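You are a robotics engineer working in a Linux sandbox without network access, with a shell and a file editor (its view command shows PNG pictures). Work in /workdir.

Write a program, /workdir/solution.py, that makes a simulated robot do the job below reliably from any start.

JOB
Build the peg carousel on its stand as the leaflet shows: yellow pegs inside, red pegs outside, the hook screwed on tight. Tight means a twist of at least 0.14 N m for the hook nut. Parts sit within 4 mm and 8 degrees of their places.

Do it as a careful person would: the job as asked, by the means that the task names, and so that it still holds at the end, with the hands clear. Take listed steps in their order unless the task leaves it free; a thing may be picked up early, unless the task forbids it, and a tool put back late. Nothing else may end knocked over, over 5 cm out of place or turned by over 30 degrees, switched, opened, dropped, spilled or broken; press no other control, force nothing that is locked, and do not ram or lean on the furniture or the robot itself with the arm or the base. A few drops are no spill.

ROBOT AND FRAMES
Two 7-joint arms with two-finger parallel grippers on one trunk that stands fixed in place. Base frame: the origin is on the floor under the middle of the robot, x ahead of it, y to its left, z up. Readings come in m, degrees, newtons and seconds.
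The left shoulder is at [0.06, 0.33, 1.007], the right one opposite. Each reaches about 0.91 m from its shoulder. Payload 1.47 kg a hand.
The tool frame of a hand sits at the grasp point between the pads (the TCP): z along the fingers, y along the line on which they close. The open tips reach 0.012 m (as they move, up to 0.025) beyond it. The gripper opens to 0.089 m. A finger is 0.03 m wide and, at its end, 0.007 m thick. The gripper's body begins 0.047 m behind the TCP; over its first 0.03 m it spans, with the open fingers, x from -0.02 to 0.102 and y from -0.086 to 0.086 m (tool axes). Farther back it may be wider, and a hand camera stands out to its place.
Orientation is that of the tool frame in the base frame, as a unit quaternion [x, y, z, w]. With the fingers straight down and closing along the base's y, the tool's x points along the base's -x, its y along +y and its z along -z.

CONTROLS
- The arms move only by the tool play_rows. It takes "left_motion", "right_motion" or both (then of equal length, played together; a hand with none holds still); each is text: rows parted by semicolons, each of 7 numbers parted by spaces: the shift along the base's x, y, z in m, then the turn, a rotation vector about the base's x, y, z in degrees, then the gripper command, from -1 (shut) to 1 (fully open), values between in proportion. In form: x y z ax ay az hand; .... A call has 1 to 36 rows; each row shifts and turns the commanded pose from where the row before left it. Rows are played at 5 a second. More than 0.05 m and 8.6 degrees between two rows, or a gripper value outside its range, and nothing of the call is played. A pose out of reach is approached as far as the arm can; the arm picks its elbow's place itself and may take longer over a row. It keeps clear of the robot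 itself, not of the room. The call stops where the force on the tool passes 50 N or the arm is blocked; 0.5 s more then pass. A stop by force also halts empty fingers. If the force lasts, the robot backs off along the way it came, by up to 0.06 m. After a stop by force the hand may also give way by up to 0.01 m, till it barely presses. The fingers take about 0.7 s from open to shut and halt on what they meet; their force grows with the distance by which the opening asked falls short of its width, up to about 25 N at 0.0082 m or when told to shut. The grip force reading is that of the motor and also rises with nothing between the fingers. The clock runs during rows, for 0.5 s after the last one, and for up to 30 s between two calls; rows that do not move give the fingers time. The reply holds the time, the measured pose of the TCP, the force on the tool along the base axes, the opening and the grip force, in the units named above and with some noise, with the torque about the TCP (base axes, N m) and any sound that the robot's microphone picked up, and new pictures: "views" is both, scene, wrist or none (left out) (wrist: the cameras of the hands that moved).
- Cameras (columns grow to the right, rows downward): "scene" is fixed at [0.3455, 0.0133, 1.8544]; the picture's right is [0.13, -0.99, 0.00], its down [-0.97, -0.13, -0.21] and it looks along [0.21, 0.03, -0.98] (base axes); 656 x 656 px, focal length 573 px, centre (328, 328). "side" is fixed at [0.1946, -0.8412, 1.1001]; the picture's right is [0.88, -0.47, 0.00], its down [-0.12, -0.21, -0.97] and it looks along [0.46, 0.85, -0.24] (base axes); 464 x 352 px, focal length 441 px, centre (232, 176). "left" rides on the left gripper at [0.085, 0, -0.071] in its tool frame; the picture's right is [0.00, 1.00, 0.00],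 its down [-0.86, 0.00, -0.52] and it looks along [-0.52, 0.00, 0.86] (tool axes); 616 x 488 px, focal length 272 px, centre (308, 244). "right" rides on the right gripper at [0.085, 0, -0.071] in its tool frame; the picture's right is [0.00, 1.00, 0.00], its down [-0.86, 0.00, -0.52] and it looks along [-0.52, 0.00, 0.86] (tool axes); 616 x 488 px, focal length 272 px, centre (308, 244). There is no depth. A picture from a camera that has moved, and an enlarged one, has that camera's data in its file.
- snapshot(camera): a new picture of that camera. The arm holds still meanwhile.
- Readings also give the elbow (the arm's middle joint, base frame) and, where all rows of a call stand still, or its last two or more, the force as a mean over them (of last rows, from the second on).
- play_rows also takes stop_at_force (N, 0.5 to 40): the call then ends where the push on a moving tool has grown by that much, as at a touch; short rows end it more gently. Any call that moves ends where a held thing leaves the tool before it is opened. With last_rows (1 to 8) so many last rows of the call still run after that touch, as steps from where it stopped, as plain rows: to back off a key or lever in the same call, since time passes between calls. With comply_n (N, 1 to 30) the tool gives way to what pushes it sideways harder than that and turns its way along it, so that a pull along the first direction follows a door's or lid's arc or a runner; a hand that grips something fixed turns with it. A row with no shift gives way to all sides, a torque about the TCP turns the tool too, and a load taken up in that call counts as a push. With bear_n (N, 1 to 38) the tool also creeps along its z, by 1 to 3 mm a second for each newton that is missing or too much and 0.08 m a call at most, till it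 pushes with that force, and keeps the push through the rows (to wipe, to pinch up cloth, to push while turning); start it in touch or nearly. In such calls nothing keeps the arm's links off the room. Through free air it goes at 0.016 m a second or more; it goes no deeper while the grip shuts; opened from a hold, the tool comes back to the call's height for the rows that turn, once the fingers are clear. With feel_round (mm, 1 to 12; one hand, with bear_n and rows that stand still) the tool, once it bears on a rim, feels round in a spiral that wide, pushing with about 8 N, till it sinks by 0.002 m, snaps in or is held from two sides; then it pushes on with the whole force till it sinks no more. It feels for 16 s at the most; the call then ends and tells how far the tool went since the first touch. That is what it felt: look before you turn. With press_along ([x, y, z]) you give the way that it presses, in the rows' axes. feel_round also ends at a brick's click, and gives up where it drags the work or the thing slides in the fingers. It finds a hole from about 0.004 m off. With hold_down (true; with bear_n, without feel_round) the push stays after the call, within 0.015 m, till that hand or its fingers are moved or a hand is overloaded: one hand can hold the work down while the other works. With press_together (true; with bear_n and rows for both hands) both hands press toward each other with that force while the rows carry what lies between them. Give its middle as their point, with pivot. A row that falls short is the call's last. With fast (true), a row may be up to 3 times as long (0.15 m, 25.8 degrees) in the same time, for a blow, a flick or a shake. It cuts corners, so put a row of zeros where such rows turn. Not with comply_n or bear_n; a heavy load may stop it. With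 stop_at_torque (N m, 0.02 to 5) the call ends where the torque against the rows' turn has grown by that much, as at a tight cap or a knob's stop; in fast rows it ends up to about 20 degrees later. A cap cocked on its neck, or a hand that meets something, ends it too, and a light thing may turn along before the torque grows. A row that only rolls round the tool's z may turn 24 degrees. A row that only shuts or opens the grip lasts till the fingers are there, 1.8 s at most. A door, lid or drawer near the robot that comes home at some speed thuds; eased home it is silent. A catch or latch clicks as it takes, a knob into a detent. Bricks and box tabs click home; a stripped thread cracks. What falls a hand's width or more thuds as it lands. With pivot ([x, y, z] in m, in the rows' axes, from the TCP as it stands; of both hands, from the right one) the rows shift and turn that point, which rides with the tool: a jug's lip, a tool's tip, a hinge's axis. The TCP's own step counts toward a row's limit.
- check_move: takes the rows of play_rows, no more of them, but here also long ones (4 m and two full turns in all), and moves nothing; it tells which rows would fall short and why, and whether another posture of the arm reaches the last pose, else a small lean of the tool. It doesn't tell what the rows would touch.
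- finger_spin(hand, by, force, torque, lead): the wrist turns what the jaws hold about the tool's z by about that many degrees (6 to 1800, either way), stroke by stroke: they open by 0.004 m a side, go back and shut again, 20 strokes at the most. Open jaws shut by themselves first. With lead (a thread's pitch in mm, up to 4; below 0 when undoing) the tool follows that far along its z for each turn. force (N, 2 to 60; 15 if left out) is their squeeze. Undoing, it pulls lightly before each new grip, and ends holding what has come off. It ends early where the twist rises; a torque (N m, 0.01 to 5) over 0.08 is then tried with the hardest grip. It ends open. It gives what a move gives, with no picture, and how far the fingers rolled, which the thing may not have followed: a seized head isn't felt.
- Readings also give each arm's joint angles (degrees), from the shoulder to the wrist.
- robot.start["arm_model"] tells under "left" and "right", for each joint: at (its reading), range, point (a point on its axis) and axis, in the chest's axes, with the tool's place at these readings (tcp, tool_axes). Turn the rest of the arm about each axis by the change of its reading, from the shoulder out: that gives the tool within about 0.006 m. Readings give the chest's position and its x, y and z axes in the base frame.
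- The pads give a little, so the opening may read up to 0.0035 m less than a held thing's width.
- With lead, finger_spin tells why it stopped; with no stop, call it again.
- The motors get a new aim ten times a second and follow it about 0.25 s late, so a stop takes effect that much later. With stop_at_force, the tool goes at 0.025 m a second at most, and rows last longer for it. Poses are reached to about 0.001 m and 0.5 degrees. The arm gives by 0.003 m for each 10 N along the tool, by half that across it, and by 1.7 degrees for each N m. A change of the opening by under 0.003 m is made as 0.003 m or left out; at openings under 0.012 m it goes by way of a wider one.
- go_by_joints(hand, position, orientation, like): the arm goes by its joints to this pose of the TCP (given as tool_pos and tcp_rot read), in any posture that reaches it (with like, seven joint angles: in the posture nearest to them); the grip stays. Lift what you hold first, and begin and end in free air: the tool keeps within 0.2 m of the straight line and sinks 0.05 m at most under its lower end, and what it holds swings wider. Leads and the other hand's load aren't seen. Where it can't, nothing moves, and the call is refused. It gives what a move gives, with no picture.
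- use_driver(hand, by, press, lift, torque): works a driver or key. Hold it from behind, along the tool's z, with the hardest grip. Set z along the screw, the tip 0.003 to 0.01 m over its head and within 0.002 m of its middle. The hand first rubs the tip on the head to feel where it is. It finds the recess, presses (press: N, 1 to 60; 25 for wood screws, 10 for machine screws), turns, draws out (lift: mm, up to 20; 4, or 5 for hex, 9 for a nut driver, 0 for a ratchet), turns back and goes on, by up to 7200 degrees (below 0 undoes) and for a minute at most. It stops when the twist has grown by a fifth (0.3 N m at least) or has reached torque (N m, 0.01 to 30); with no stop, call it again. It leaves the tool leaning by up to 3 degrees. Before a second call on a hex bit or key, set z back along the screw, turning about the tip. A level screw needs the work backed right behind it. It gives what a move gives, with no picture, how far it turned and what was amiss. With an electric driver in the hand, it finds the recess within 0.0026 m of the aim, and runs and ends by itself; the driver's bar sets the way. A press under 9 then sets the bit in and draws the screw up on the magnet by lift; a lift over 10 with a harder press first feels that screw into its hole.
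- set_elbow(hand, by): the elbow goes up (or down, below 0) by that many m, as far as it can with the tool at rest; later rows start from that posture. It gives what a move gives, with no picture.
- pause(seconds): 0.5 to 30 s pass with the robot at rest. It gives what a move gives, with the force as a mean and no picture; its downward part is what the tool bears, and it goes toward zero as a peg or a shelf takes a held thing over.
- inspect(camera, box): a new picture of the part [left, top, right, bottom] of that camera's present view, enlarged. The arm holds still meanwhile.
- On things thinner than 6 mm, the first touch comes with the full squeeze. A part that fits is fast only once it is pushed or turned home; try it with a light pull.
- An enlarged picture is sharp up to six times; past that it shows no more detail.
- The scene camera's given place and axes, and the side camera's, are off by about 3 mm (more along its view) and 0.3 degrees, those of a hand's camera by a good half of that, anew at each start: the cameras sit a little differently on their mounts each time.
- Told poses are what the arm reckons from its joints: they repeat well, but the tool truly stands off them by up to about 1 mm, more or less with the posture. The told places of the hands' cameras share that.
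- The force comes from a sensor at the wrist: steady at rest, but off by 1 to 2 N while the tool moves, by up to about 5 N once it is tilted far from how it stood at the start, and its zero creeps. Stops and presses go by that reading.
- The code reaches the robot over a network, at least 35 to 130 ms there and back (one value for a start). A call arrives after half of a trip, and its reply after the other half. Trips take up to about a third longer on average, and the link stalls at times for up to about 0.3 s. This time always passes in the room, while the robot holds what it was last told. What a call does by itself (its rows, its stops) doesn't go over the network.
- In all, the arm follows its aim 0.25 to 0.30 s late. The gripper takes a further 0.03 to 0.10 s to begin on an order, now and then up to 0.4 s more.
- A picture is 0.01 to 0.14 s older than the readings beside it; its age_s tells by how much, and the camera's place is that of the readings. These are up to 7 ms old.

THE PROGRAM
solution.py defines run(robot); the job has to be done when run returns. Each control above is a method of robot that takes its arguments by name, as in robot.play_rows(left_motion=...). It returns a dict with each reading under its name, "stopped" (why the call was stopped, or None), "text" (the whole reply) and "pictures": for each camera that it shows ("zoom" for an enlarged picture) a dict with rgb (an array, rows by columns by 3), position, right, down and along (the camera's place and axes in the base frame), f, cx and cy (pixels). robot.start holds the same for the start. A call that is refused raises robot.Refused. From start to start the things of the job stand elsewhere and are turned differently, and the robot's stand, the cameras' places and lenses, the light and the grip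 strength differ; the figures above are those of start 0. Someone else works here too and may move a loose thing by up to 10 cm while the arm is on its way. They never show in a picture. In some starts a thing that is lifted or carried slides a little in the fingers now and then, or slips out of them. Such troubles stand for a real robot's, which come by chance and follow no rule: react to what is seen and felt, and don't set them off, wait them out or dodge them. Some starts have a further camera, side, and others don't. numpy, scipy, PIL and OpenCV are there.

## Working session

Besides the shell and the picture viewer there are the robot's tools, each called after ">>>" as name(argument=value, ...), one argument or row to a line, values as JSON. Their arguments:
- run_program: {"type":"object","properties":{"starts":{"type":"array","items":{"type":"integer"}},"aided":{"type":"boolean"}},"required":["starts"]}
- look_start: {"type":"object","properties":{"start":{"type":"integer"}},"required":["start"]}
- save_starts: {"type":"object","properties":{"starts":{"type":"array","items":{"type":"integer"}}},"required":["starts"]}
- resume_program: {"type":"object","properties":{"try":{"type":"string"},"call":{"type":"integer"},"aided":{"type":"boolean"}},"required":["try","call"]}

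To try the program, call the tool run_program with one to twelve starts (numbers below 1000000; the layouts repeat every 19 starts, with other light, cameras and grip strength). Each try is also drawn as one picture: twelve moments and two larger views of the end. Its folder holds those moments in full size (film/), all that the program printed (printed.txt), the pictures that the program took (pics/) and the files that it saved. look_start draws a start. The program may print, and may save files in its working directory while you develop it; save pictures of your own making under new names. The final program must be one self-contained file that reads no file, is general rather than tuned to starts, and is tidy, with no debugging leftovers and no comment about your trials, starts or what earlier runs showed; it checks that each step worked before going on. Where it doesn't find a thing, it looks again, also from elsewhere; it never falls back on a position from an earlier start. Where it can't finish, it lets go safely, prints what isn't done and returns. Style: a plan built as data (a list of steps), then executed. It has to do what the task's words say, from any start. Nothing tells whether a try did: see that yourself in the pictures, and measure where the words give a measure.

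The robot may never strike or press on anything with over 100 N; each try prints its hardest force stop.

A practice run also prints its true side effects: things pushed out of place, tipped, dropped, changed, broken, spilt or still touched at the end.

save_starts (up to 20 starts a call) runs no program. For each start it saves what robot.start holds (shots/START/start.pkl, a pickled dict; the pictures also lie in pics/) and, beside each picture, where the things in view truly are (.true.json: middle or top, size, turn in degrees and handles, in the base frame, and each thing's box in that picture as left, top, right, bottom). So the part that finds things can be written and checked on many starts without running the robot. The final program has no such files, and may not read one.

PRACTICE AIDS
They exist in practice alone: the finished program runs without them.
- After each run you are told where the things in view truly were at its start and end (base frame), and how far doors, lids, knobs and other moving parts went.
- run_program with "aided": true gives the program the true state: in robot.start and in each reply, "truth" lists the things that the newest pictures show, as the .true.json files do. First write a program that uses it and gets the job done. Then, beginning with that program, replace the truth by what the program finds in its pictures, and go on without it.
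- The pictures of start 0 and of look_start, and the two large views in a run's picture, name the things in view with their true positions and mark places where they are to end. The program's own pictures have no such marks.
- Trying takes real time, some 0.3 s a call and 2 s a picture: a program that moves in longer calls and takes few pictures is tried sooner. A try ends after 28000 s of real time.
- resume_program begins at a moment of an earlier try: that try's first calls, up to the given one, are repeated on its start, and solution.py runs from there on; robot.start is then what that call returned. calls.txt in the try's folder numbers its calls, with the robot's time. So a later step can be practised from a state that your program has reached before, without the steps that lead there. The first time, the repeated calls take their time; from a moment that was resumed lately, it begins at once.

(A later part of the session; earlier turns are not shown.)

```bash
cd /workdir && cat src/66_planner.py src/30_kinematics.py src/40_clutter.py
```

```text
# ---------------------------------------------------------------- planning a part's way

@dataclass(eq=False)
class Hold:
    """A hand on a part at a station: the fingers come or go along back, opened to so many mm."""
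    station: object
    grip: Grip
    opening: int
    back: np.ndarray
    cost: float

    @property
    def hand(self):
        return self.station.hand


class Station:
    """The ways in which one hand can hold a part where it lies or is to go; target is that part or seat."""

    def __init__(self, hand, target, at, clutter, extra=0.0, grips=None):
        self.hand, self.target, self.pose, self.clutter = hand, target, at, clutter
        self.grips, self.holds = grips or target.kind.grips, {}
        self.tools = at @ np.linalg.inv([grip.pose for grip in self.grips])
        leans = np.degrees(np.arccos(-self.tools[:, 2, 2].clip(-1, 1)))
        self.rough = np.where(leans < 70, extra + (leans / 40) ** 2 + [grip.cost for grip in self.grips], np.inf)
        if isinstance(target, Seat):
            self.rough += [seating_cost(target.kind, grip) for grip in self.grips]
        possible = np.isfinite(self.rough)
        joints, awkward = hand.chain.solve(self.tools[possible])
        self.rough[possible] += awkward
        if isinstance(target, Seat) and target.kind is HOOKS:
            self.rough[possible] += ramp(joints[:, 6], 25 - ROLL, 85 - ROLL) * 3

    @cached_property
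    def with_part(self):
        return self.clutter.plus((self.target.kind.shape, self.pose))

    def hold(self, index):
        """The hold with this grip, or None if the fingers have no room."""
        if index not in self.holds:
            self.holds[index] = self.find_hold(self.grips[index], self.tools[index], self.rough[index])
        return self.holds[index]

    def find_hold(self, grip, tool, cost):
        shut = gripper_shape(grip.width)
        headroom = self.clutter.headroom(shut, tool)
        if headroom < 1.2 * MM or self.clutter.spacing(shut, tool, 2 * MM) < 1.2 * MM:
            return None
        widest = self.with_part.spacing(gripper_shape(grip.width + 14), tool, 7 * MM)
        opening = grip.width + int(np.clip(7.5 + widest / MM, 4, 14))
        shape = gripper_shape(opening)
        upward = unit(UP - tool[:3, 1] * tool[2, 1])
        ways = [(min(self.with_part.spacing(shape, shifted(tool, back * d), 7 * MM) for d in (0, 0.012, 0.027, 0.05, HOVER)), back)
                for back in (upward, -tool[:3, 2])[:1 + (upward @ tool[:3, 2] > -0.99)]]
        room, back = max(ways, key=lambda option: option[0] + option[1][2] * MM)
        room = min(room, *(self.clutter.spacing(shut, raised(tool, d), 7 * MM) for d in (0.015, 0.04, HOVER)))
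        if isinstance(self.target, Seat):
            hovers = [shifted(tool, back * 0.02), raised(tool, self.target.kind.entry + 0.008)]
        else:
            hovers = [shifted(tool, back * HOVER), raised(tool, 0.05)]
        if room < 1.0 * MM or not self.hand.reaches(hovers, 4).all():
            return None
        cost += 4 * ramp(room, 6 * MM, 0) ** 2 + 0.5 * ramp(headroom, 3 * MM, 1 * MM)
        return Hold(self, grip, opening, back, cost)

    def ranked(self):
        return np.argsort(self.rough)[:np.isfinite(self.rough).sum()]


def seating_cost(kind, grip):
    """What speaks against pushing a part into its seat with this grip."""
    (x, _, z), axis, flip, pitch = grip.family
    if kind is HOOKS:
        return 0 if z > 50 and pitch == 0 and grip.offset == (0, 18) else np.inf
    if kind is ARMS:
        return x / 30 + (flip < 0) if axis == Y else np.inf
    return 0 if z > 0 else np.inf


def best_holds(stations, count):
    """The best holds at these stations, one of each family at the most."""
    options = sorted(((s.rough[k], n, k) for n, s in enumerate(stations) for k in s.ranked()))
    best = {}
    for rough, number, index in options:
        station = stations[number]
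        family = number, station.grips[index].family
        if family in best and best[family].cost <= rough:
            continue
        if len(best) >= count and sorted(hold.cost for hold in best.values())[count - 1] <= rough:
            break
        hold = station.hold(index)
        if hold and (family not in best or hold.cost < best[family].cost):
            best[family] = hold
    return sorted(best.values(), key=lambda hold: hold.cost)[:count]


@dataclass(eq=False)
class Pass:
    """A part goes, at this pose, to the taker's grip."""
    pose: np.ndarray
    taker: Hand
    grip: Grip
    cost: float


@dataclass(eq=False)
class Transfer:
    pick: Hold
    place: Hold
    passes: tuple = ()

    @property
    def cost(self):
        return self.pick.cost + self.place.cost + sum(step.cost for step in self.passes)


def direct_transfer(picks, places):
    """The best way with one grip from any of the picks to any of the places."""
    pairs = [(pick, place) for pick in picks for place in places if pick.hand is place.hand]
    rough = np.array([pick.rough + place.rough for pick, place in pairs])
    best = None
    for flat in np.argsort(rough, axis=None)[:np.isfinite(rough).sum()]:
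        pair, index = divmod(flat, rough.shape[1])
        if best and best.cost <= rough[pair, index]:
            break
        first = pairs[pair][0].hold(index)
        last = first and pairs[pair][1].hold(index)
        if last and (not best or first.cost + last.cost < best.cost):
            best = Transfer(first, last)
    return best


def apart(one, two, least):
    """Whether two lists of bodies keep so far apart."""
    clutter = Clutter(one, None)
    return all(clutter.spacing(*body, least) >= least for body in two)


def fingertip_poses(hand, point, clutter):
    """Tool poses that have the shut fingertips on a point, as (cost, hand, pose, the arm's bodies), the best first."""
    turns = list(itertools.product(range(0, 360, 15), (0, 15, -15, 30, -30, 45, -45)))
    tools = np.array([pose(facing(*t), point - facing(*t) @ (-13 * np.sign(t[1]), 0, finger_tip(0)) * MM) for t in turns])
    joints, awkward = hand.chain.solve(tools, 6)
    cost = awkward + (np.array(turns)[:, 1] / 35) ** 2 + abs(joints[:, 6]) / 300
    shut, options = gripper_shape(0), []
    for k in np.argsort(cost)[:np.isfinite(cost).sum()]:
        ends = [raised(tools[k], z) for z in (-0.004, 0.045)]
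        if hand.reaches(ends).all() and all(clutter.spacing(shut, T, 5 * MM) > 4 * MM for T in ends):
            options.append((cost[k], hand, tools[k], [(shut, tools[k]), *hand.chain.bodies(joints[k])[1:]]))
    return options


def pressing_poses(hands, points, clutter):
    """A hand and its tool pose for each of one or two points that are to be pressed together, if there are any."""
    ways = [way for order in itertools.permutations(hands, len(points)) for way in
            itertools.product(*(fingertip_poses(hand, point, clutter) for hand, point in zip(order, points)))]
    for way in sorted(ways, key=lambda way: sum(option[0] for option in way))[:1500]:
        if len(way) == 1 or apart(way[0][3], way[1][3], 0.015):
            return {hand: tool for _, hand, tool, _ in way}
    return None


PASS_PLAY = 12


@lru_cache(None)
def passing_room(shape, given, taken):
    """The least room between two grippers, and between them and the part, while it changes hands."""
    if given.pose[2, :3] @ taken.pose[2, :3] > 0.3:
        return 0.0
    room = 0.01
    for still, moving in ((given, taken), (taken, given)):
        other = carry(moving.pose @ inverse(still.pose), gripper_shape(still.width).cloud)
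        other = other[np.linalg.norm(other, axis=1) < 0.25]
        opened = gripper_shape(moving.width + PASS_PLAY)
        for back in (0, 0.02, 0.045, HOVER):
            room = min(room, opened.distance(other + UP * back).min(),
                       2 * opened.distance(carry(moving.pose, shape.cloud) + UP * back).min())
            if room < 4 * MM:
                return room
    return room


def meeting(kind, giver, given, taker, taken, clutter, spots):
    """The best pass between two hands with these grips, if there is one."""
    room = passing_room(kind.shape, given, taken)
    if room < 4 * MM:
        return None
    a, b = given.pose[2, :3], taken.pose[2, :3]
    across = unit(a - b) * side_of(taker.name)
    down = unit(a + b + 1e-3 * (given.pose[0, :3] - across * (across @ given.pose[0, :3])))
    frame = np.column_stack([np.cross(down, across), across, -down])
    turns = [turn(yaw, 0, roll) @ turn(0, pitch) @ frame.T for yaw, roll, pitch in
             itertools.product((0, -25, 25), (0, -20, 20), (0, -20, -45, 20))]
    poses = np.array([pose(R, spot - R @ kind.shape.middle) for R in turns for spot in spots])
    cost, postures = 0, []
    for hand, grip in ((giver, given), (taker, taken)):
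        tools = poses @ inverse(grip.pose)
        joints, awkward = hand.chain.solve(tools)
        cost = cost + awkward + hand.chain.solve(tools @ pose(None, -UP * HOVER), margin=8)[1] + ramp(tools[:, 2, 2], -0.5, 0.3)
        postures.append((hand, grip, tools, joints))
    cost = cost / 2 + 4 * (poses[:, 2, 3] - poses[:, 2, 3].min())
    for k in np.argsort(cost)[:min(12, np.isfinite(cost).sum())]:
        shapes = [(gripper_shape(grip.width + PASS_PLAY), tools[k]) for _, grip, tools, _ in postures]
        limbs = (hand.chain.bodies(joints[k])[2:] for hand, _, _, joints in postures)
        if all(clutter.gap(*body) >= 0.015 for body in shapes + [(kind.shape, poses[k])]) and apart(*limbs, 0.02):
            return Pass(poses[k], taker, taken, 3 + cost[k] + 2 * ramp(room, 10 * MM, 4 * MM))
    return None


def passed_transfer(picks, places, clutter, spots):
    """The best way from any of the picks to any of the places by one pass between the hands, or else by two."""
    kind = picks[0].target.kind
    firsts, lasts = ([hold for name in HANDS for hold in best_holds([s for s in stations if s.hand.name == name], 24)]
                     for stations in (picks, places))
    pairs, best = sorted(itertools.product(firsts, lasts), key=lambda pair: pair[0].cost + pair[1].cost), None
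    meet = lru_cache(None)(lambda *holds: meeting(kind, *holds, clutter, spots))
    for first, last in pairs:
        if best and best.cost <= first.cost + last.cost + 3.5:
            break
        step = first.hand is not last.hand and meet(first.hand, first.grip, last.hand, last.grip)
        if step and (not best or first.cost + last.cost + step.cost < best.cost):
            best = Transfer(first, last, (step,))
    between = {grip.family: grip for grip in sorted(kind.grips, key=lambda grip: -grip.cost) if grip.family[3] % 45 == 0}
    between = sorted(between.values(), key=lambda grip: grip.cost)
    for first, last in [pair for pair in pairs if pair[0].hand is pair[1].hand][:20]:
        hand, other = first.hand, first.hand.other
        for grip in between:
            if best and best.cost <= first.cost + last.cost + grip.cost + 8:
                break
            there = passing_room(kind.shape, grip, last.grip) >= 4 * MM and meet(hand, first.grip, other, grip)
            back = there and meet(other, grip, hand, last.grip)
            if back and (not best or first.cost + last.cost + there.cost + back.cost < best.cost):
                best = Transfer(first, last, (there, back))
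                break
    return best


# ---------------------------------------------------------------- the robot's arms

def about(axis, angle, vector):
    """Vectors turned about axes that are square to them; all three may be arrays."""
    return vector * np.cos(angle)[..., None] + np.cross(axis, vector) * np.sin(angle)[..., None]


class Chain:
    """One arm's kinematics, with its joint axes as they lie when all readings are zero."""

    SWIVELS = np.radians([5, 20, -10, 35, -25, 50])

    def __init__(self, model, chest):
        self.points, self.axes = np.array(model["point"]), units(np.array(model["axis"]))
        links = self.links(-np.array(model["at"]))
        self.tool = chest @ links[-1] @ pose(np.array(model["tool_axes"]).T, model["tcp"])
        self.points = np.array([carry(chest @ T, p) for T, p in zip(links, self.points)])
        self.axes = np.array([(chest @ T)[:3, :3] @ a for T, a in zip(links, self.axes)])
        self.sense = np.sign(self.axes.sum(1))
        self.shoulder, self.elbow, self.wrist = self.points[[0, 3, 4]]
        self.range = np.array(model["range"])
        at = self.points / MM
        limbs = ((1, at[0], at[2], 85), (2, at[2], at[3], 80), (3, at[3], at[4], 100), (5, at[4], at[6] - 97 * UP, 70))
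        self.limbs = [(link, Shape([np.vstack([a + ball(radius, 45), b + ball(radius, 45)])], 12)) for link, a, b, radius in limbs]

    def links(self, joints):
        """How each link is moved away from where it lies with all readings zero."""
        T, moves = np.eye(4), []
        for point, axis, angle in zip(self.points, self.axes, np.radians(joints)):
            R = spin(axis * angle)
            T = T @ pose(R, point - R @ point)
            moves.append(T)
        return moves

    def forward(self, joints):
        return self.links(joints)[-1] @ self.tool

    def bodies(self, joints):
        links = self.links(joints)
        return [(shape, links[link]) for link, shape in self.limbs]

    def solve(self, tools, margin=12.0):
        """Elbow-up joint angles for tool poses (n, 4, 4), and how awkward each is (inf: out of reach)."""
        upper, fore, hand = self.elbow - self.shoulder, self.wrist - self.elbow, self.tool[:3, 3] - self.wrist
        a, b = np.linalg.norm(upper), np.linalg.norm(fore)
        slant_a, slant_b = np.arctan2(upper[0], upper[2]), np.arctan2(fore[0], fore[2])
        z, tcp = tools[:, None, :3, 2], tools[:, None, :3, 3]
        swivel = -np.sign(self.shoulder[1]) * self.SWIVELS * np.ones((len(tools), 1))
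        y5 = units(np.cross(tcp - hand[2] * z - self.shoulder, z)) * np.ones((len(self.SWIVELS), 1))
        for _ in range(12):
            before = y5
            line = tcp - hand[0] * np.cross(y5, z) - hand[2] * z - self.shoulder
            fold = np.arccos(np.clip((dot(line, line) - a * a - b * b) / (2 * a * b), -1, 1))
            line = units(line)
            y3 = about(line, swivel, units(np.cross(UP, line)))
            z3 = about(y3, -slant_a - np.arctan2(b * np.sin(fold), a + b * np.cos(fold)), line)
            q4 = fold + slant_a - slant_b
            z4 = about(y3, q4, z3)
            y5 = units(y5 + 2 * units(np.cross(z4, z)))
        flip = np.where(np.cross(y3, z3)[..., 2] > 0, -1, 1)
        q1 = np.arctan2(flip * z3[..., 1], flip * z3[..., 0])
        q2 = flip * np.arccos(np.clip(z3[..., 2], -1, 1))
        y2 = np.stack([-np.sin(q1), np.cos(q1), 0 * q1], -1)
        q3, q5, q6, q7 = (np.arctan2(dot(np.cross(u, v), axis), dot(u, v)) for u, v, axis in (
            (y2, y3, z3), (y3, y5, z4), (z4, z, y5), (y5, -tools[:, None, :3, 1], z)))
        joints = np.degrees(np.stack([q1, q2, q3, q4, q5, q6, q7], -1)) * self.sense
        q4, q5, q6, q7 = np.moveaxis(abs(joints[..., 3:]), -1, 0)
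        awkward = (abs(self.SWIVELS - self.SWIVELS[0]) + ramp(q4, 60, 35) + ramp(q4, 140, 160) + ramp(q5, 70, 130)
                   + 2 * ramp(q6, 40, 12) + ramp(q6, 120, 160) + 1.5 * ramp(q7, 135, 170))
        within = ((joints > self.range[:, 0] + margin) & (joints < self.range[:, 1] - margin)).all(-1)
        within &= (q4 > 34 + margin / 2) & (q4 < 164 - margin / 2) & (joints[..., 5] > 8 + margin / 2)
        awkward[~within | (dot(before, y5) < 0.9998)] = np.inf
        rows, best = np.arange(len(tools)), awkward.argmin(1)
        return joints[rows, best], awkward[rows, best]


# ---------------------------------------------------------------- keeping clear

class Clutter:
    """Bodies to keep clear of, as (shape, pose), and the ground as a function of points."""

    def __init__(self, bodies, ground):
        self.bodies, self.ground = list(bodies), ground
        points = np.vstack([carry(T, shape.cloud) for shape, T in bodies] or [np.zeros((0, 3))])
        self.points = points[np.argsort(points[:, 2])].astype(np.float32)
        self.heights = self.points[:, 2].copy()

    def plus(self, *bodies):
        return Clutter(self.bodies + list(bodies), self.ground)

    def headroom(self, shape, T):
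        """How far the shape at pose T is above the ground."""
        corners = carry(T, shape.corners)
        return (corners[:, 2] - self.ground(corners)).min()

    def spacing(self, shape, T, most):
        """The least distance between the shape at pose T and the bodies, told up to the given amount."""
        corners = carry(T, shape.corners)
        low, high = corners.min(0) - max(most, 0), corners.max(0) + max(most, 0)
        near = self.points[slice(*np.searchsorted(self.heights, np.float32([low[2], high[2]])))]
        near = near[(near[:, 0] > low[0]) & (near[:, 0] < high[0]) & (near[:, 1] > low[1]) & (near[:, 1] < high[1])]
        return min(most, shape.distance(within(T, near)).min()) if len(near) else most

    def gap(self, shape, T, most=0.02):
        return self.spacing(shape, T, min(most, self.headroom(shape, T)))


def sweep(A, B, turns=0, step=0.02, degrees=4.0):
    """Tool poses on the straight way from A to B, rolling by so many extra turns about the tool's z."""
    across = np.cross(A[:3, 2], B[:3, 2])
    swing = units(across) * np.arctan2(np.linalg.norm(across), A[:3, 2] @ B[:3, 2])
    rest = (spin(swing) @ A[:3, :3]).T @ B[:3, :3]
    roll = heading(rest[:, 0]) + 360 * turns
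    shift = B[:3, 3] - A[:3, 3]
    count = 1 + int(max(np.linalg.norm(shift) / step, np.hypot(roll, np.degrees(np.linalg.norm(swing))) / degrees))
    return [pose(spin(swing * s) @ A[:3, :3] @ turn(roll * s), A[:3, 3] + shift * s) for s in np.arange(1, count + 1) / count]


def eased(path):
    """Rows along a finely sampled path: two samples a row, but slower at both ends."""
    last = len(path) - 1
    count = int(np.ceil(last / 2)) + 2
    speeds = np.minimum(1, np.minimum(np.arange(count) + 0.7, np.arange(count)[::-1] + 0.35) / 2)
    places = np.cumsum(speeds) / speeds.sum() * last
    while np.diff(places, prepend=0).max() > 2.1:
        speeds = np.insert(speeds, len(speeds) // 2, speeds.max())
        places = np.cumsum(speeds) / speeds.sum() * last
    index = np.minimum(places.astype(int), last - 1)
    return [blend(path[k], path[k + 1], at - k) for k, at in zip(index, places)]
```

```bash
cd /workdir && cat src/20_vision.py dev/hook.py dev/xt.py dev/t_pair.py dev/diag.sh dev/sub.py
```

```text
# ---------------------------------------------------------------- pictures

def ramp(value, low, high):
    return np.clip((value - low) / (high - low), 0, 1)


COLOURS = {
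    "blue": lambda warm, cool, level: ramp(cool - warm, 0.2, 0.38),
    "red": lambda warm, cool, level: ramp(warm + 0.8 * cool, 0.18, 0.42),
    "yellow": lambda warm, cool, level: ramp(-cool - 1.3 * abs(warm), 0.12, 0.34) * ramp(level, -1.3, -0.9),
    "mat": lambda warm, cool, level: ramp(np.hypot(warm, cool), 0.17, 0.1),
    "white": lambda warm, cool, level: (ramp(warm + cool + 0.1 * np.maximum(level, 0), 0.04, 0.1) * ramp(level, -0.9, -0.6)
                                        * ramp(abs(warm - cool), 0.31, 0.21) * ramp(warm + cool, 0.3, 0.22)),
    "bench": lambda warm, cool, level: np.maximum(ramp(np.hypot(warm, cool) + np.maximum(warm + cool, 0), 0.14, 0.1),
                                                  ramp(warm - cool, 0.33, 0.39) * ramp(abs(warm + 0.8 * cool), 0.25, 0.15)),
    "glare": lambda warm, cool, level: ramp(level, 0.3, 0.5) * ramp(warm - cool, 0.3, 0.2),
    "light": lambda warm, cool, level: ramp(level + cool - np.percentile(level + cool, 97), -1.0, 0.0),
    "black": lambda warm, cool, level: ramp(level, -0.3, -0.65),
}


def sample(image, pixels):
    """The image's values at pixel places given as a grid (..., ..., 2)."""
    places = (pixels - 0.5).astype(np.float32)
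    return cv2.remap(image, places, None, cv2.INTER_LINEAR, borderMode=cv2.BORDER_REPLICATE).astype(np.float32)


@dataclass(eq=False)
class Mount:
    """How a camera truly sits relative to its told pose, how far a view may still be off, and the offset's prior."""
    offset: np.ndarray
    doubt: float
    prior: np.ndarray = None
    grey: np.ndarray = field(default_factory=lambda: np.float32([100, 96, 77]))


class View:
    """One picture with its camera; blockers are the robot's own bodies as (shape, pose)."""

    def __init__(self, picture, mount, blockers=()):
        self.mount, self.blockers = mount, blockers
        axes = np.column_stack([picture["right"], picture["down"], picture["along"]])
        self.told = pose(Rotation.from_matrix(axes).as_matrix(), picture["position"])
        self.f, self.centre = picture["f"], np.array([picture["cx"], picture["cy"]])
        self.rgb = cv2.GaussianBlur(picture["rgb"].astype(np.uint8), (0, 0), 0.7)
        self.size = np.array(self.rgb.shape[1::-1])
        self.maps = {}

    @property
    def pose(self):
        return self.told @ self.mount.offset

    @property
    def eye(self):
        return self.pose[:3, 3]

    def project(self, points):
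        local = within(self.pose, points)
        depth = np.maximum(local[..., 2], 1e-3)
        return self.centre + self.f * local[..., :2] / depth[..., None], depth

    def rays(self, pixels):
        flat = (pixels - self.centre) / self.f
        return np.concatenate([flat, np.ones_like(flat[..., :1])], -1) @ self.pose[:3, :3].T

    def at_height(self, pixels, z):
        rays = self.rays(pixels)
        return self.eye + rays * (z - self.eye[2]) / np.minimum(rays[..., 2:], -1e-6)

    def covers(self, middle, radius):
        """Whether a ball may reach into the picture."""
        pixel, depth = self.project(middle)
        return depth > 0.03 and (abs(pixel - self.size / 2) < self.size / 2 + radius * self.f / depth).all()

    def shows(self, points, others=(), border=3):
        """Which points lie in the picture, hidden neither by the robot nor by the other bodies."""
        pixels, depth = self.project(points)
        seen = (depth > 0.03) & (pixels > border).all(1) & (pixels < self.size - border).all(1)
        if seen.any():
            eye, sights = self.eye, points[seen] - self.eye
            ray = sights.mean(0)
            spread = np.sqrt(dot(sights - ray, sights - ray).max())
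            for shape, T in (*self.blockers, *others):
                middle = T[:3, :3] @ shape.middle + T[:3, 3] - eye
                aside = middle - ray * min(max(middle @ ray / (ray @ ray), 0), 1)
                if aside @ aside < (shape.radius + spread) ** 2:
                    seen[seen] = shape.first_hit(within(T, eye), within(T, points[seen])) > 0.997
        return seen

    def paint(self, mask, body, value, margin):
        """Fills the body's outline, widened by a margin in metres, into a mask."""
        shape, T = body
        for hull in shape.hulls:
            pixels, depth = self.project(carry(T, hull.points[hull.vertices]))
            if depth.min() > 0.03:
                outline = cv2.convexHull(pixels.astype(np.int32))
                cv2.fillConvexPoly(mask, outline, value)
                cv2.polylines(mask, [outline], True, value, 1 + int(2 * margin * self.f / depth.min()))

    def colour(self, name):
        """A map from 0 to 255 of how much each pixel has the named colour, judged against the mat's."""
        if name not in self.maps:
            red, green, blue = np.moveaxis(np.log(self.rgb / self.mount.grey + 0.075), -1, 0)
            self.maps[name] = (255 * COLOURS[name](red - green, blue - green, green)).astype(np.uint8)
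        return self.maps[name]

    def balance(self, points):
        """Takes the mat's colour, as this view has it at these points, for the camera's grey."""
        seen = self.shows(points)
        if seen.sum() > 20:
            self.mount.grey, self.maps = np.median(sample(self.rgb, self.project(points[seen])[0][None])[0], axis=0), {}


# ---------------------------------------------------------------- fitting a shape to pictures

@dataclass
class Sighting:
    """A thing's pose as one view has it: information matrix and the share of its outline that matches."""
    view: View
    pose: np.ndarray
    information: np.ndarray = field(default_factory=lambda: np.zeros((6, 6)))
    matched: int = 0
    expected: int = 0


def visible_edges(shape, T, view, others, stride):
    """The edge samples in sight: their points, outward picture normals and which are on the outline."""
    point, along, one, two = (a[::stride] for a in shape.edges)
    eye = within(T, view.eye)
    sight = eye - point
    sight /= np.linalg.norm(sight, axis=1, keepdims=True)
    facing = np.array([(one * sight).sum(1), (two * sight).sum(1)])
    rim = facing.prod(0) < 0
    keep = (rim | (facing.min(0) > 0.2) & ((one * two).sum(1) < 0.5)) & (abs((along * sight).sum(1)) < 0.97)
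    point, along, one, two, sight, rim = (a[keep] for a in (point, along, one, two, sight, rim))
    out = np.cross(along, sight)
    out *= np.sign((out * (two + one * rim[:, None])).sum(1, keepdims=True) + 1e-9)
    out /= np.linalg.norm(out, axis=1, keepdims=True)
    beside = shape.first_hit(eye, point + 0.1 * MM * (one + two))
    outline = np.isinf(shape.first_hit(eye, point + 1.0 * MM * out)) & np.isinf(beside) & rim
    world = carry(T, point)
    keep = beside > 0.999
    keep[keep] = view.shows(world[keep], others)
    pixels = view.project(world[keep])[0]
    tangent = view.project(carry(T, point + MM * along)[keep])[0] - pixels
    normal = tangent[:, ::-1] * (1, -1) / np.linalg.norm(tangent, axis=1, keepdims=True)
    normal *= np.sign(((view.project(carry(T, point + MM * out)[keep])[0] - pixels) * normal).sum(1, keepdims=True))
    return world[keep], normal, outline[keep]


def nearest_peak(strength, offsets, width, least):
    """Per row, the offset of the peak that is strongest once weighted toward zero; NaN for none."""
    middle = strength[:, 1:-1]
    peaks = (middle >= strength[:, :-2]) & (middle > strength[:, 2:]) & (middle > least)
    worth = np.where(peaks, middle * np.exp(-0.5 * (offsets[1:-1] / width) ** 2), -1)
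    rows, best = np.arange(len(strength)), worth.argmax(1) + 1
    before, top, after = (strength[rows, best + k] for k in (-1, 0, 1))
    between = 0.5 * (before - after) / np.minimum(before - 2 * top + after, -1e-9)
    return np.where(peaks.any(1), offsets[best] + between * (offsets[1] - offsets[0]), np.nan)


def edge_offsets(view, colour, pixels, normal, reach):
    """Pixels from each sample to the picture's edge: where a colour ends or, with no colour, any edge."""
    offsets = np.linspace(-reach, reach, 2 * int(np.clip(1.5 * reach, 6, 24)) + 1)
    gap = max(1.0, offsets[1] - offsets[0]) * (1.2 if colour else 0.7)
    places = pixels[:, None] + offsets[:, None] * normal[:, None]
    image = view.colour(colour) if colour else view.rgb
    step = sample(image, places - gap * normal[:, None]) - sample(image, places + gap * normal[:, None])
    if colour:
        return nearest_peak(step, offsets, 0.7 * reach, 64)
    return nearest_peak(np.linalg.norm(step, axis=2), offsets, 0.6 * reach, 7.0)


def measure(shape, colour, sighting, others, reach, stride=1):
    """Updates a sighting's information from the edges within reach (m); returns the pull on its pose.

    With no reach the final, fine search is made, which takes the creases too.
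    """
    view, T = sighting.view, sighting.pose
    world, normal, outline = visible_edges(shape, T, view, others, stride)
    sighting.information, sighting.matched, sighting.expected = np.zeros((6, 6)), 0, 0
    if len(world) < 8:
        return np.zeros(6)
    pixels, depth = view.project(world)
    scale = view.f / np.median(depth)
    if colour == "light":
        outline[:] = True
    span = max(3.0, (reach or 0.6 * MM) * scale)
    offset = edge_offsets(view, colour if reach else None, pixels, normal, span)
    if reach:
        offset[~outline] = np.nan
    close = abs(offset) < max(1.2, 0.35 * MM * scale)
    if not reach and colour != "light":
        close &= sample(view.colour(colour), (pixels - 0.7 * span * normal)[None])[0] > 100
    sighting.matched, sighting.expected = int((close & outline).sum()), int(outline.sum())
    found = np.isfinite(offset)
    if found.sum() < 8:
        return np.zeros(6)
    offset, world, normal, pixels, depth = (a[found] for a in (offset, world, normal, pixels, depth))
    pull = np.c_[normal * view.f, -((pixels - view.centre) * normal).sum(1)] / depth[:, None] @ view.pose[:3, :3].T
    slope = np.c_[pull, np.cross(world - T[:3, 3], pull)]
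    noise = np.hypot(1.5, 0.3 * MM * scale)
    weight = stride / noise ** 2 / (1 + (offset / (0.3 * span)) ** 2) ** 2
    sighting.information = slope.T @ (slope * weight[:, None])
    return slope.T @ (weight * offset)


@dataclass(eq=False)
class Fit:
    pose: np.ndarray
    sightings: list

    @property
    def expected(self):
        return sum(s.expected for s in self.sightings)

    @property
    def score(self):
        """The share of the outline in sight that the pictures bear out."""
        return sum(s.matched for s in self.sightings) / (self.expected + 5)

    @property
    def merit(self):
        """For choosing among fits on the same views: matched outline less a share of the unmatched."""
        return (self.score - 0.35) * self.expected


def fit(shape, colour, T, views, others=(), reaches=(4, 3, 2, 1, 0, 0, 0), prior=None, stride=1, doubt=None):
    """Refines pose T on the views; each view may be off by its mount's doubt. Reaches are in mm."""
    first, prior = T, stiffness(0.02, 30) if prior is None else prior
    middle = carry(T, shape.middle)
    sightings = [Sighting(view, T) for view in views if view.covers(middle, shape.radius)]
    others = [(other, at) for other, at in others
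              if np.linalg.norm(carry(at, other.middle) - middle) < other.radius + shape.radius + 0.1]
    for reach in reaches:
        damping = stiffness(0.01, 12)
        total, pull, ties = prior + damping, prior @ twist_between(T, first), []
        for s in sightings:
            own = measure(shape, colour, s, others, reach * MM, stride) + s.information @ twist_between(T, s.pose)
            slack = doubt or s.view.mount.doubt
            tie = stiffness(slack, 200 * slack)
            give = np.linalg.inv(s.information + tie)
            total = total + tie - tie @ give @ tie
            pull = pull + tie @ give @ own
            ties.append((give @ own, give @ tie))
        step = np.linalg.solve(total, pull)
        for s, (own, follow) in zip(sightings, ties):
            s.pose = nudged(T, own + follow @ step)
        T = nudged(T, step)
    return Fit(T, sightings)


def calibrate(fits, marks):
    """Finds the cameras' mounts, and with them the things' poses, that make all the sightings agree best.

    Marks are points whose place is known, as (view, place, place where the view has it).
    """
    mounts = list(dict.fromkeys(s.view.mount for f in fits for s in f.sightings))
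    size = 6 * (len(mounts) + len(fits))
    cell = {item: slice(6 * k, 6 * k + 6) for k, item in enumerate(mounts + fits)}
    total, pull = np.eye(size), np.zeros(size)
    for mount in mounts:
        total[cell[mount], cell[mount]] += mount.prior
        pull[cell[mount]] -= mount.prior @ twist_between(np.eye(4), mount.offset)
    for view, place, seen in marks:
        slope = -twist_map(view.pose, place)[:3] / (0.3 * MM)
        total[cell[view.mount], cell[view.mount]] += slope.T @ slope
        pull[cell[view.mount]] += slope.T @ (seen - place) / (0.3 * MM)
    for f in fits:
        for s in f.sightings:
            slope = np.zeros((6, size))
            slope[:, cell[f]], slope[:, cell[s.view.mount]] = np.eye(6), -twist_map(s.view.pose, f.pose[:3, 3])
            tie = stiffness(0.5 * MM, 0.2)
            weight = tie - tie @ np.linalg.solve(s.information + tie, tie)
            total += slope.T @ weight @ slope
            pull += slope.T @ weight @ twist_between(f.pose, s.pose)
    step = np.linalg.solve(total, pull)
    for mount in mounts:
        mount.offset = mount.offset @ nudged(np.eye(4), step[cell[mount]])
    for f in fits:
        f.pose = nudged(f.pose, step[cell[f]])


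def from_above(view, colour, middle, half, cell):
    """The colour map as seen from straight above, on the level of the middle, and the place of each cell."""
    xs, ys = (np.arange(-h, h, cell) + m for h, m in zip(half, middle))
    places = np.stack(np.broadcast_arrays(xs[:, None], ys, middle[2]), -1)
    return sample(view.colour(colour), view.project(places)[0]), places


def spot(covers, colour, view, middle, half, yaws, cell=2 * MM):
    """Searches the level of the middle for a flat pattern, given as a test of points; returns pose and likeness."""
    covers, extent = covers
    chart, places = from_above(view, colour, middle, np.add(half, extent), cell)
    chart += 50 * (np.indices(chart.shape).sum(0) % 2)  # a fine chequer keeps blank stretches from matching
    steps = [np.arange(-round(e / cell), round(e / cell) + 1) * cell for e in extent]
    grid = np.stack(np.broadcast_arrays(steps[0][:, None], steps[1], 0), -1)
    best = (-1, None)
    for yaw in yaws:
        pattern = covers(grid.reshape(-1, 3) @ turn(yaw)).reshape(grid.shape[:2]).astype(np.float32)
        likeness = cv2.matchTemplate(chart, cv2.GaussianBlur(pattern, (0, 0), 0.7), cv2.TM_CCOEFF_NORMED)
        at = np.unravel_index(likeness.argmax(), likeness.shape)
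        if likeness[at] > best[0]:
            best = likeness[at], pose(turn(yaw), places[at] - grid[0, 0])
    return best[1], best[0]


# ======== dev only
import pickle as _pk, time as _tm, sys as _sys, os as _os, json as _js, traceback as _tb
np.set_printoptions(precision=4,suppress=True,linewidth=170)
_LOG=None
def log(*a):
    global _LOG
    if _LOG is None: _LOG=open('diag.txt','w')
    print('[%d %.0f]'%(REC.n,REC.t),*a,file=_LOG,flush=True)
class _Rec:
    def __init__(s,r,start,n):
        s.r=r;s.start=start;s.Refused=r.Refused;s.f=open('log.pk','wb');s.n=n;s.t=0;s.t0=_tm.time();s.w('start',{},start)
    def w(s,name,k,rep):
        rep={a:b for a,b in rep.items() if a!='truth'};s.t=rep.get('t',s.t)
        if name!='start' and 'pictures' in rep: rep['pictures']={c:dict(p,rgb=cv2.imencode('.jpg',p['rgb'],[1,97,cv2.IMWRITE_JPEG_SAMPLING_FACTOR,cv2.IMWRITE_JPEG_SAMPLING_FACTOR_444])[1]) for c,p in rep['pictures'].items()}
        _pk.dump((s.n,name,k,rep,_tm.time()-s.t0),s.f);s.f.flush();s.n+=1
    def __getattr__(s,name):
        def f(**k):
            try: rep=getattr(s.r,name)(**k)
            except s.Refused as e: log('REFUSED',name,e);raise
            s.w(name,k,rep)
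            if rep.get('stopped'): log('   stop:',str(rep['stopped'])[:150])
            snd=[l for l in rep.get('text','').split('\n') if 'sound' in l.lower() or 'heard' in l.lower()]
            if snd: log('   sound:',snd)
            return rep
        return f
def ypr(T): return np.round(Rotation.from_matrix(T[:3,:3]).as_euler('ZYX',degrees=True),1)
def tw(A,B): return (np.r_[(inverse(A)@B)[:3,3]*1e3,np.degrees(Rotation.from_matrix(A[:3,:3].T@B[:3,:3]).as_rotvec())]).round(1)
def show(h): return '%s %s ax%s f%d p%d op%d lean%.0f c%.1f'%(h.hand.name[0],np.round(h.grip.family[0]).astype(int).tolist(),np.argmax(np.abs(h.grip.family[1])),h.grip.family[2],h.grip.family[3],h.opening-h.grip.width,lean(-(h.station.pose@inverse(h.grip.pose))[:3,2]),h.cost)
def _cams(j): return [j.rig.scene]+[h.camera for h in j.hands]
def _pt(p): return p and (p.kind.name,p.pose,p.score)
def save(j,tag):
    _os.makedirs('ck',exist_ok=True)
    _pk.dump(dict(hubpart=j.hub.part.pose,hub=j.bench.hub,mat=j.bench.mat,mounts=[(c.mount.offset,c.mount.grey) for c in _cams(j)],loose=[_pt(p) for p in j.loose],seats=[_pt(s.part) for s in j.seats],home=[s.home for s in j.seats],
        hands=[(h.asked,_pt(h.load),h.grip) for h in j.hands],missed=j.missed,tag=tag,extra={k:v for k,v in vars(j).items() if isinstance(v,(int,float,bool))}),open('ck/%d.pk'%(REC.n-1),'wb'));log('CK',REC.n-1,tag)
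def restore(j,c):
    K={k.name:k for k in KINDS};P=lambda t:t and Part(K[t[0]],*t[1:])
    j.bench=Bench(c['hub'],c['mat']);j.hub.part=Part(HUBS,c.get('hubpart',c['hub']@pose(turn(-4))));j.loose=[P(t) for t in c['loose']];j.missed=c['missed'];vars(j).update(c['extra'])
    for s,t,h in zip(j.seats,c['seats'],c.get('home') or map(bool,c['seats'])): s.part,s.home=P(t),h
    for cam,(o,g) in zip(_cams(j),c['mounts']): cam.mount.offset,cam.mount.grey=o,g
    for h,(a,p,g) in zip(j.hands,c['hands']): h.asked,h.load,h.grip=a,P(p),g
def _wrap(cls,name,before=None,after=None):
    f=getattr(cls,name,None)
    if f is None: return
    def g(s,*a,**k):
        x=before(s,*a) if before else None
        try: r=f(s,*a,**k)
        except Setback as e:
            if not hasattr(e,'seen'): e.seen=1;log('SETBACK in',name,':',e)
            raise
        if after: after(s,x,r,*a)
        return r
    setattr(cls,name,g)
_fit=fit;_FITS=[];_NF=[0]
def fit(*a,**k):
    f=_fit(*a,**k);_FITS[:]=_FITS[-3:]+[(a[0],f,a[4] if len(a)>4 else k.get('others',()))];return f
def shot(tag,n=1):
    _os.makedirs('fits',exist_ok=True);items=_FITS[-n:]
    for v in dict.fromkeys(s.view for _,f,_ in items for s in f.sightings):
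        im=v.rgb[...,::-1].astype('u1').copy()
        for shape,f,others in items:
            for s in f.sightings:
                if s.view is v:
                    w,nn,o=visible_edges(shape,s.pose,v,others,1)
                    for p,k in zip(v.project(w)[0],o): cv2.circle(im,tuple(((p-.5)*16).astype(int)),12,(0,255,0) if k else (255,0,255),-1,cv2.LINE_AA,4)
        cv2.putText(im,'%d %s '%(REC.n-1,tag)+' '.join('%.2f'%f.score for _,f,_ in items),(5,18),0,.6,(255,255,255),2)
        _NF[0]+=1;cv2.imwrite('fits/%04d_%s_%d.jpg'%(REC.n-1,tag,_NF[0]),im);break
def _refit(s,x,r,part,views,*a):
    if len(views)<3: log('   refit',part.kind.name,'%.2f'%part.score,_FITS[-1][1].expected,tw(x,_FITS[-1][1].pose));shot('refit')
def _instrument():
    _wrap(Job,'find_bench',None,lambda s,x,r:(log('bench',s.bench.hub[:3,3],ypr(s.bench.hub),(s.bench.mat-s.bench.hub)[:3,3]),save(s,'bench')))
    _wrap(Job,'survey',None,lambda s,x,r,*a:(log('survey',*[k.name+str(sorted(round(p.score*100) for p in s.loose if p.kind is k)) for k in KINDS]),save(s,'survey')))
    _wrap(Job,'look_around',lambda s,p:log('   look around',p.round(3)))
    _wrap(Job,'plan',lambda s,*a:_tm.time(),lambda s,x,r,*a:log('plan',r and (r.pick.station.target.kind.name,r.pick.station.pose[:3,3].round(3),ypr(r.pick.station.pose).round(),show(r.pick),'->',round(heading((r.place.station.pose-s.bench.hub)[:3,3])),show(r.place),[round(q.cost,1) for q in r.passes]),'%.1fs'%(_tm.time()-x)))
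    _wrap(Job,'park',lambda s,p,*a:log('park',p.kind.name,p.pose[:3,3].round(3)),lambda s,x,r,*a:save(s,'parked %s'%r))
    _wrap(Job,'refit',lambda s,p,*a:p.pose,_refit)
    _wrap(Job,'close_in',None,lambda s,x,r,h,*a:log('   seized %.1f'%(h.reading('opening')*1e3),h.reading('contact_force'),h.reading('grasp_force')))
    _wrap(Job,'pick');_wrap(Job,'go');_wrap(Job,'set_down')
    _wrap(Job,'hand_over',lambda s,*a:log('  pass'),lambda s,x,r,*a:save(s,'passed'))
    _wrap(Job,'measure_load',lambda s,h,v:h.grip,lambda s,x,r,h,v:(log('   in hand %.2f'%h.load.score,(twist_between(x,h.grip)*[1e3,1e3,1e3,57,57,57]).round(1)),shot('hand')))
    _wrap(Job,'line_up',lambda s,h,seat,twin,*a:seat.pose@twin,lambda s,x,r,h,*a:(log('   lined up %.2f'%_FITS[-1][1].score,tw(x,r),'left',tw(r,h.load.pose)),shot('line',2)))
    _wrap(Job,'lower',lambda s,h,*a:h.reading('contact_force'),lambda s,x,r,h,*a:log('   lowered, left %.1f'%(r*1e3),(h.reading('contact_force')-x).round(1),h.reading('torque')))
    _wrap(Job,'set_in',None,lambda s,x,r,*a:save(s,'set in'))
    _wrap(Job,'put_away',lambda s,*a:log('put away'));_wrap(Job,'free',lambda s,*a:log('free'));_wrap(Job,'fill');_wrap(Job,'settle')
    for n in ('tighten','look_over'): _wrap(Job,n,lambda s,*a,n=n:log(n),lambda s,x,r,*a,n=n:save(s,n))
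_run=run;_NAMES={f:n for c in (Site,Job) for n,f in vars(c).items() if callable(f)}
def run(robot):
    global REC
    _instrument();PLAN[:]=[(a,getattr(Job,_NAMES[f]),*b) for a,f,*b in PLAN];start,n=robot.start,0
    if _os.path.exists('/workdir/dev/resume.json'):
        d,n=_js.load(open('/workdir/dev/resume.json'));first=_pk.load(open('/workdir/runs/%s/log.pk'%d,'rb'))[3]
        start={**first,**{k:v for k,v in robot.start.items() if k!='pictures'}};c=_pk.load(open('/workdir/runs/%s/ck/%d.pk'%(d,n),'rb'));init=Job.__init__
        def again(s,r): init(s,r);restore(s,c)
        Job.__init__=again
    REC=_Rec(robot,start,n)
    try: _run(REC)
    except Exception: log(_tb.format_exc());raise
    finally: print('real %.0f s, cpu %.0f s, calls %d'%(_tm.time()-REC.t0,_tm.process_time(),REC.n))
def truth(j):
    t=j.rig.call('snapshot',camera='scene').get('truth') or []
    hub=j.bench.hub[:3,3];P=np.array([x['centre'] for x in t if 'arm' in x['name']])
    c=np.linalg.lstsq(np.c_[P[:,:2]-hub[:2],np.ones(len(P))],P[:,2],rcond=None)[0]
    out=[]
    for x in t:
        if 'peg' in x['name'] and x['centre'][2]>.79:
            p=np.array(x['centre']);out.append(round((p[2]+.0195-.016-np.r_[p[:2]-hub[:2],1]@c)*1e3,1))
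    return 'tilt %.1f z %.1f n%d'%(np.degrees(np.hypot(*c[:2])),(c[2]-.815)*1e3,len(P)),'gap',out
exec(open('/workdir/dev/common.py').read())
j=job_at('023',282);mat0=j.bench.mat.copy();hub0=j.bench.hub.copy()
for hx,hy in ((.68,0),(.68,.09),(.68,-.11),(.63,0),(.58,-.1),(.58,0)):
  for yaw in (0,15,30,45):
    hub=pose(turn(yaw),(hx,hy,hub0[2,3]));j.bench=Bench(hub,shifted(mat0,(hub-hub0)[:3,3]));j.hub.part=Part(HUBS,hub);j.loose=[]
    for s in j.seats: s.part=None
    out=[];t=time.time()
    for s in j.seats[:7]: s.part=Part(s.kind,s.pose)
    for g in ('the inner holes','the outer holes'):
        S=j.groups[g]
        for s in S: s.part=Part(s.kind,raised(s.pose,.016))
        for k in range(3):
            pair=S[k],S[k+3]
            r=pressing_poses(j.hands,[carry(s.pose,s.kind.crown) for s in pair],j.clutter(*[s.part for s in pair]))
            out.append('NONE ' if r is None else '%2.0f/%2.0f'%tuple(lean(-T[:3,2]) for T in r.values()))
        for s in S: s.part.pose=s.pose
    print(hx,hy,yaw,out,'%.1fs'%(time.time()-t),flush=True)
#!/bin/bash
# diag.sh run [tail]
cat /workdir/runs/$1*/diag.txt | grep -v '^  File\|^    ' | sed 's/np.float64//g; s/array//g; s/stopped in row/row/; s/the force on the tool changed by as much as was asked.*/force/' | cut -c1-210 | tail -${2:-1000}
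import glob,atexit,sys
_pending={}
def sub(f,a,b):
    """replace a by b in whichever src file holds it; nothing is written unless done() is reached"""
    fs=[x for x in (glob.glob('/workdir/src/*.py') if '/' not in f else [f])]
    hits=[x for x in fs if a in _pending.get(x,open(x).read())]
    if len(hits)>1: hits=[x for x in hits if '/src/'+f in x]
    assert len(hits)==1,('FILES',hits,a[:80])
    s=_pending.get(hits[0],open(hits[0]).read()); assert s.count(a)==1,('COUNT',s.count(a),a[:80]); _pending[hits[0]]=s.replace(a,b)
def done():
    for f,s in _pending.items(): open(f,'w').write(s)
    print('edited',[f.split('/')[-1] for f in _pending]);_pending.clear()
```

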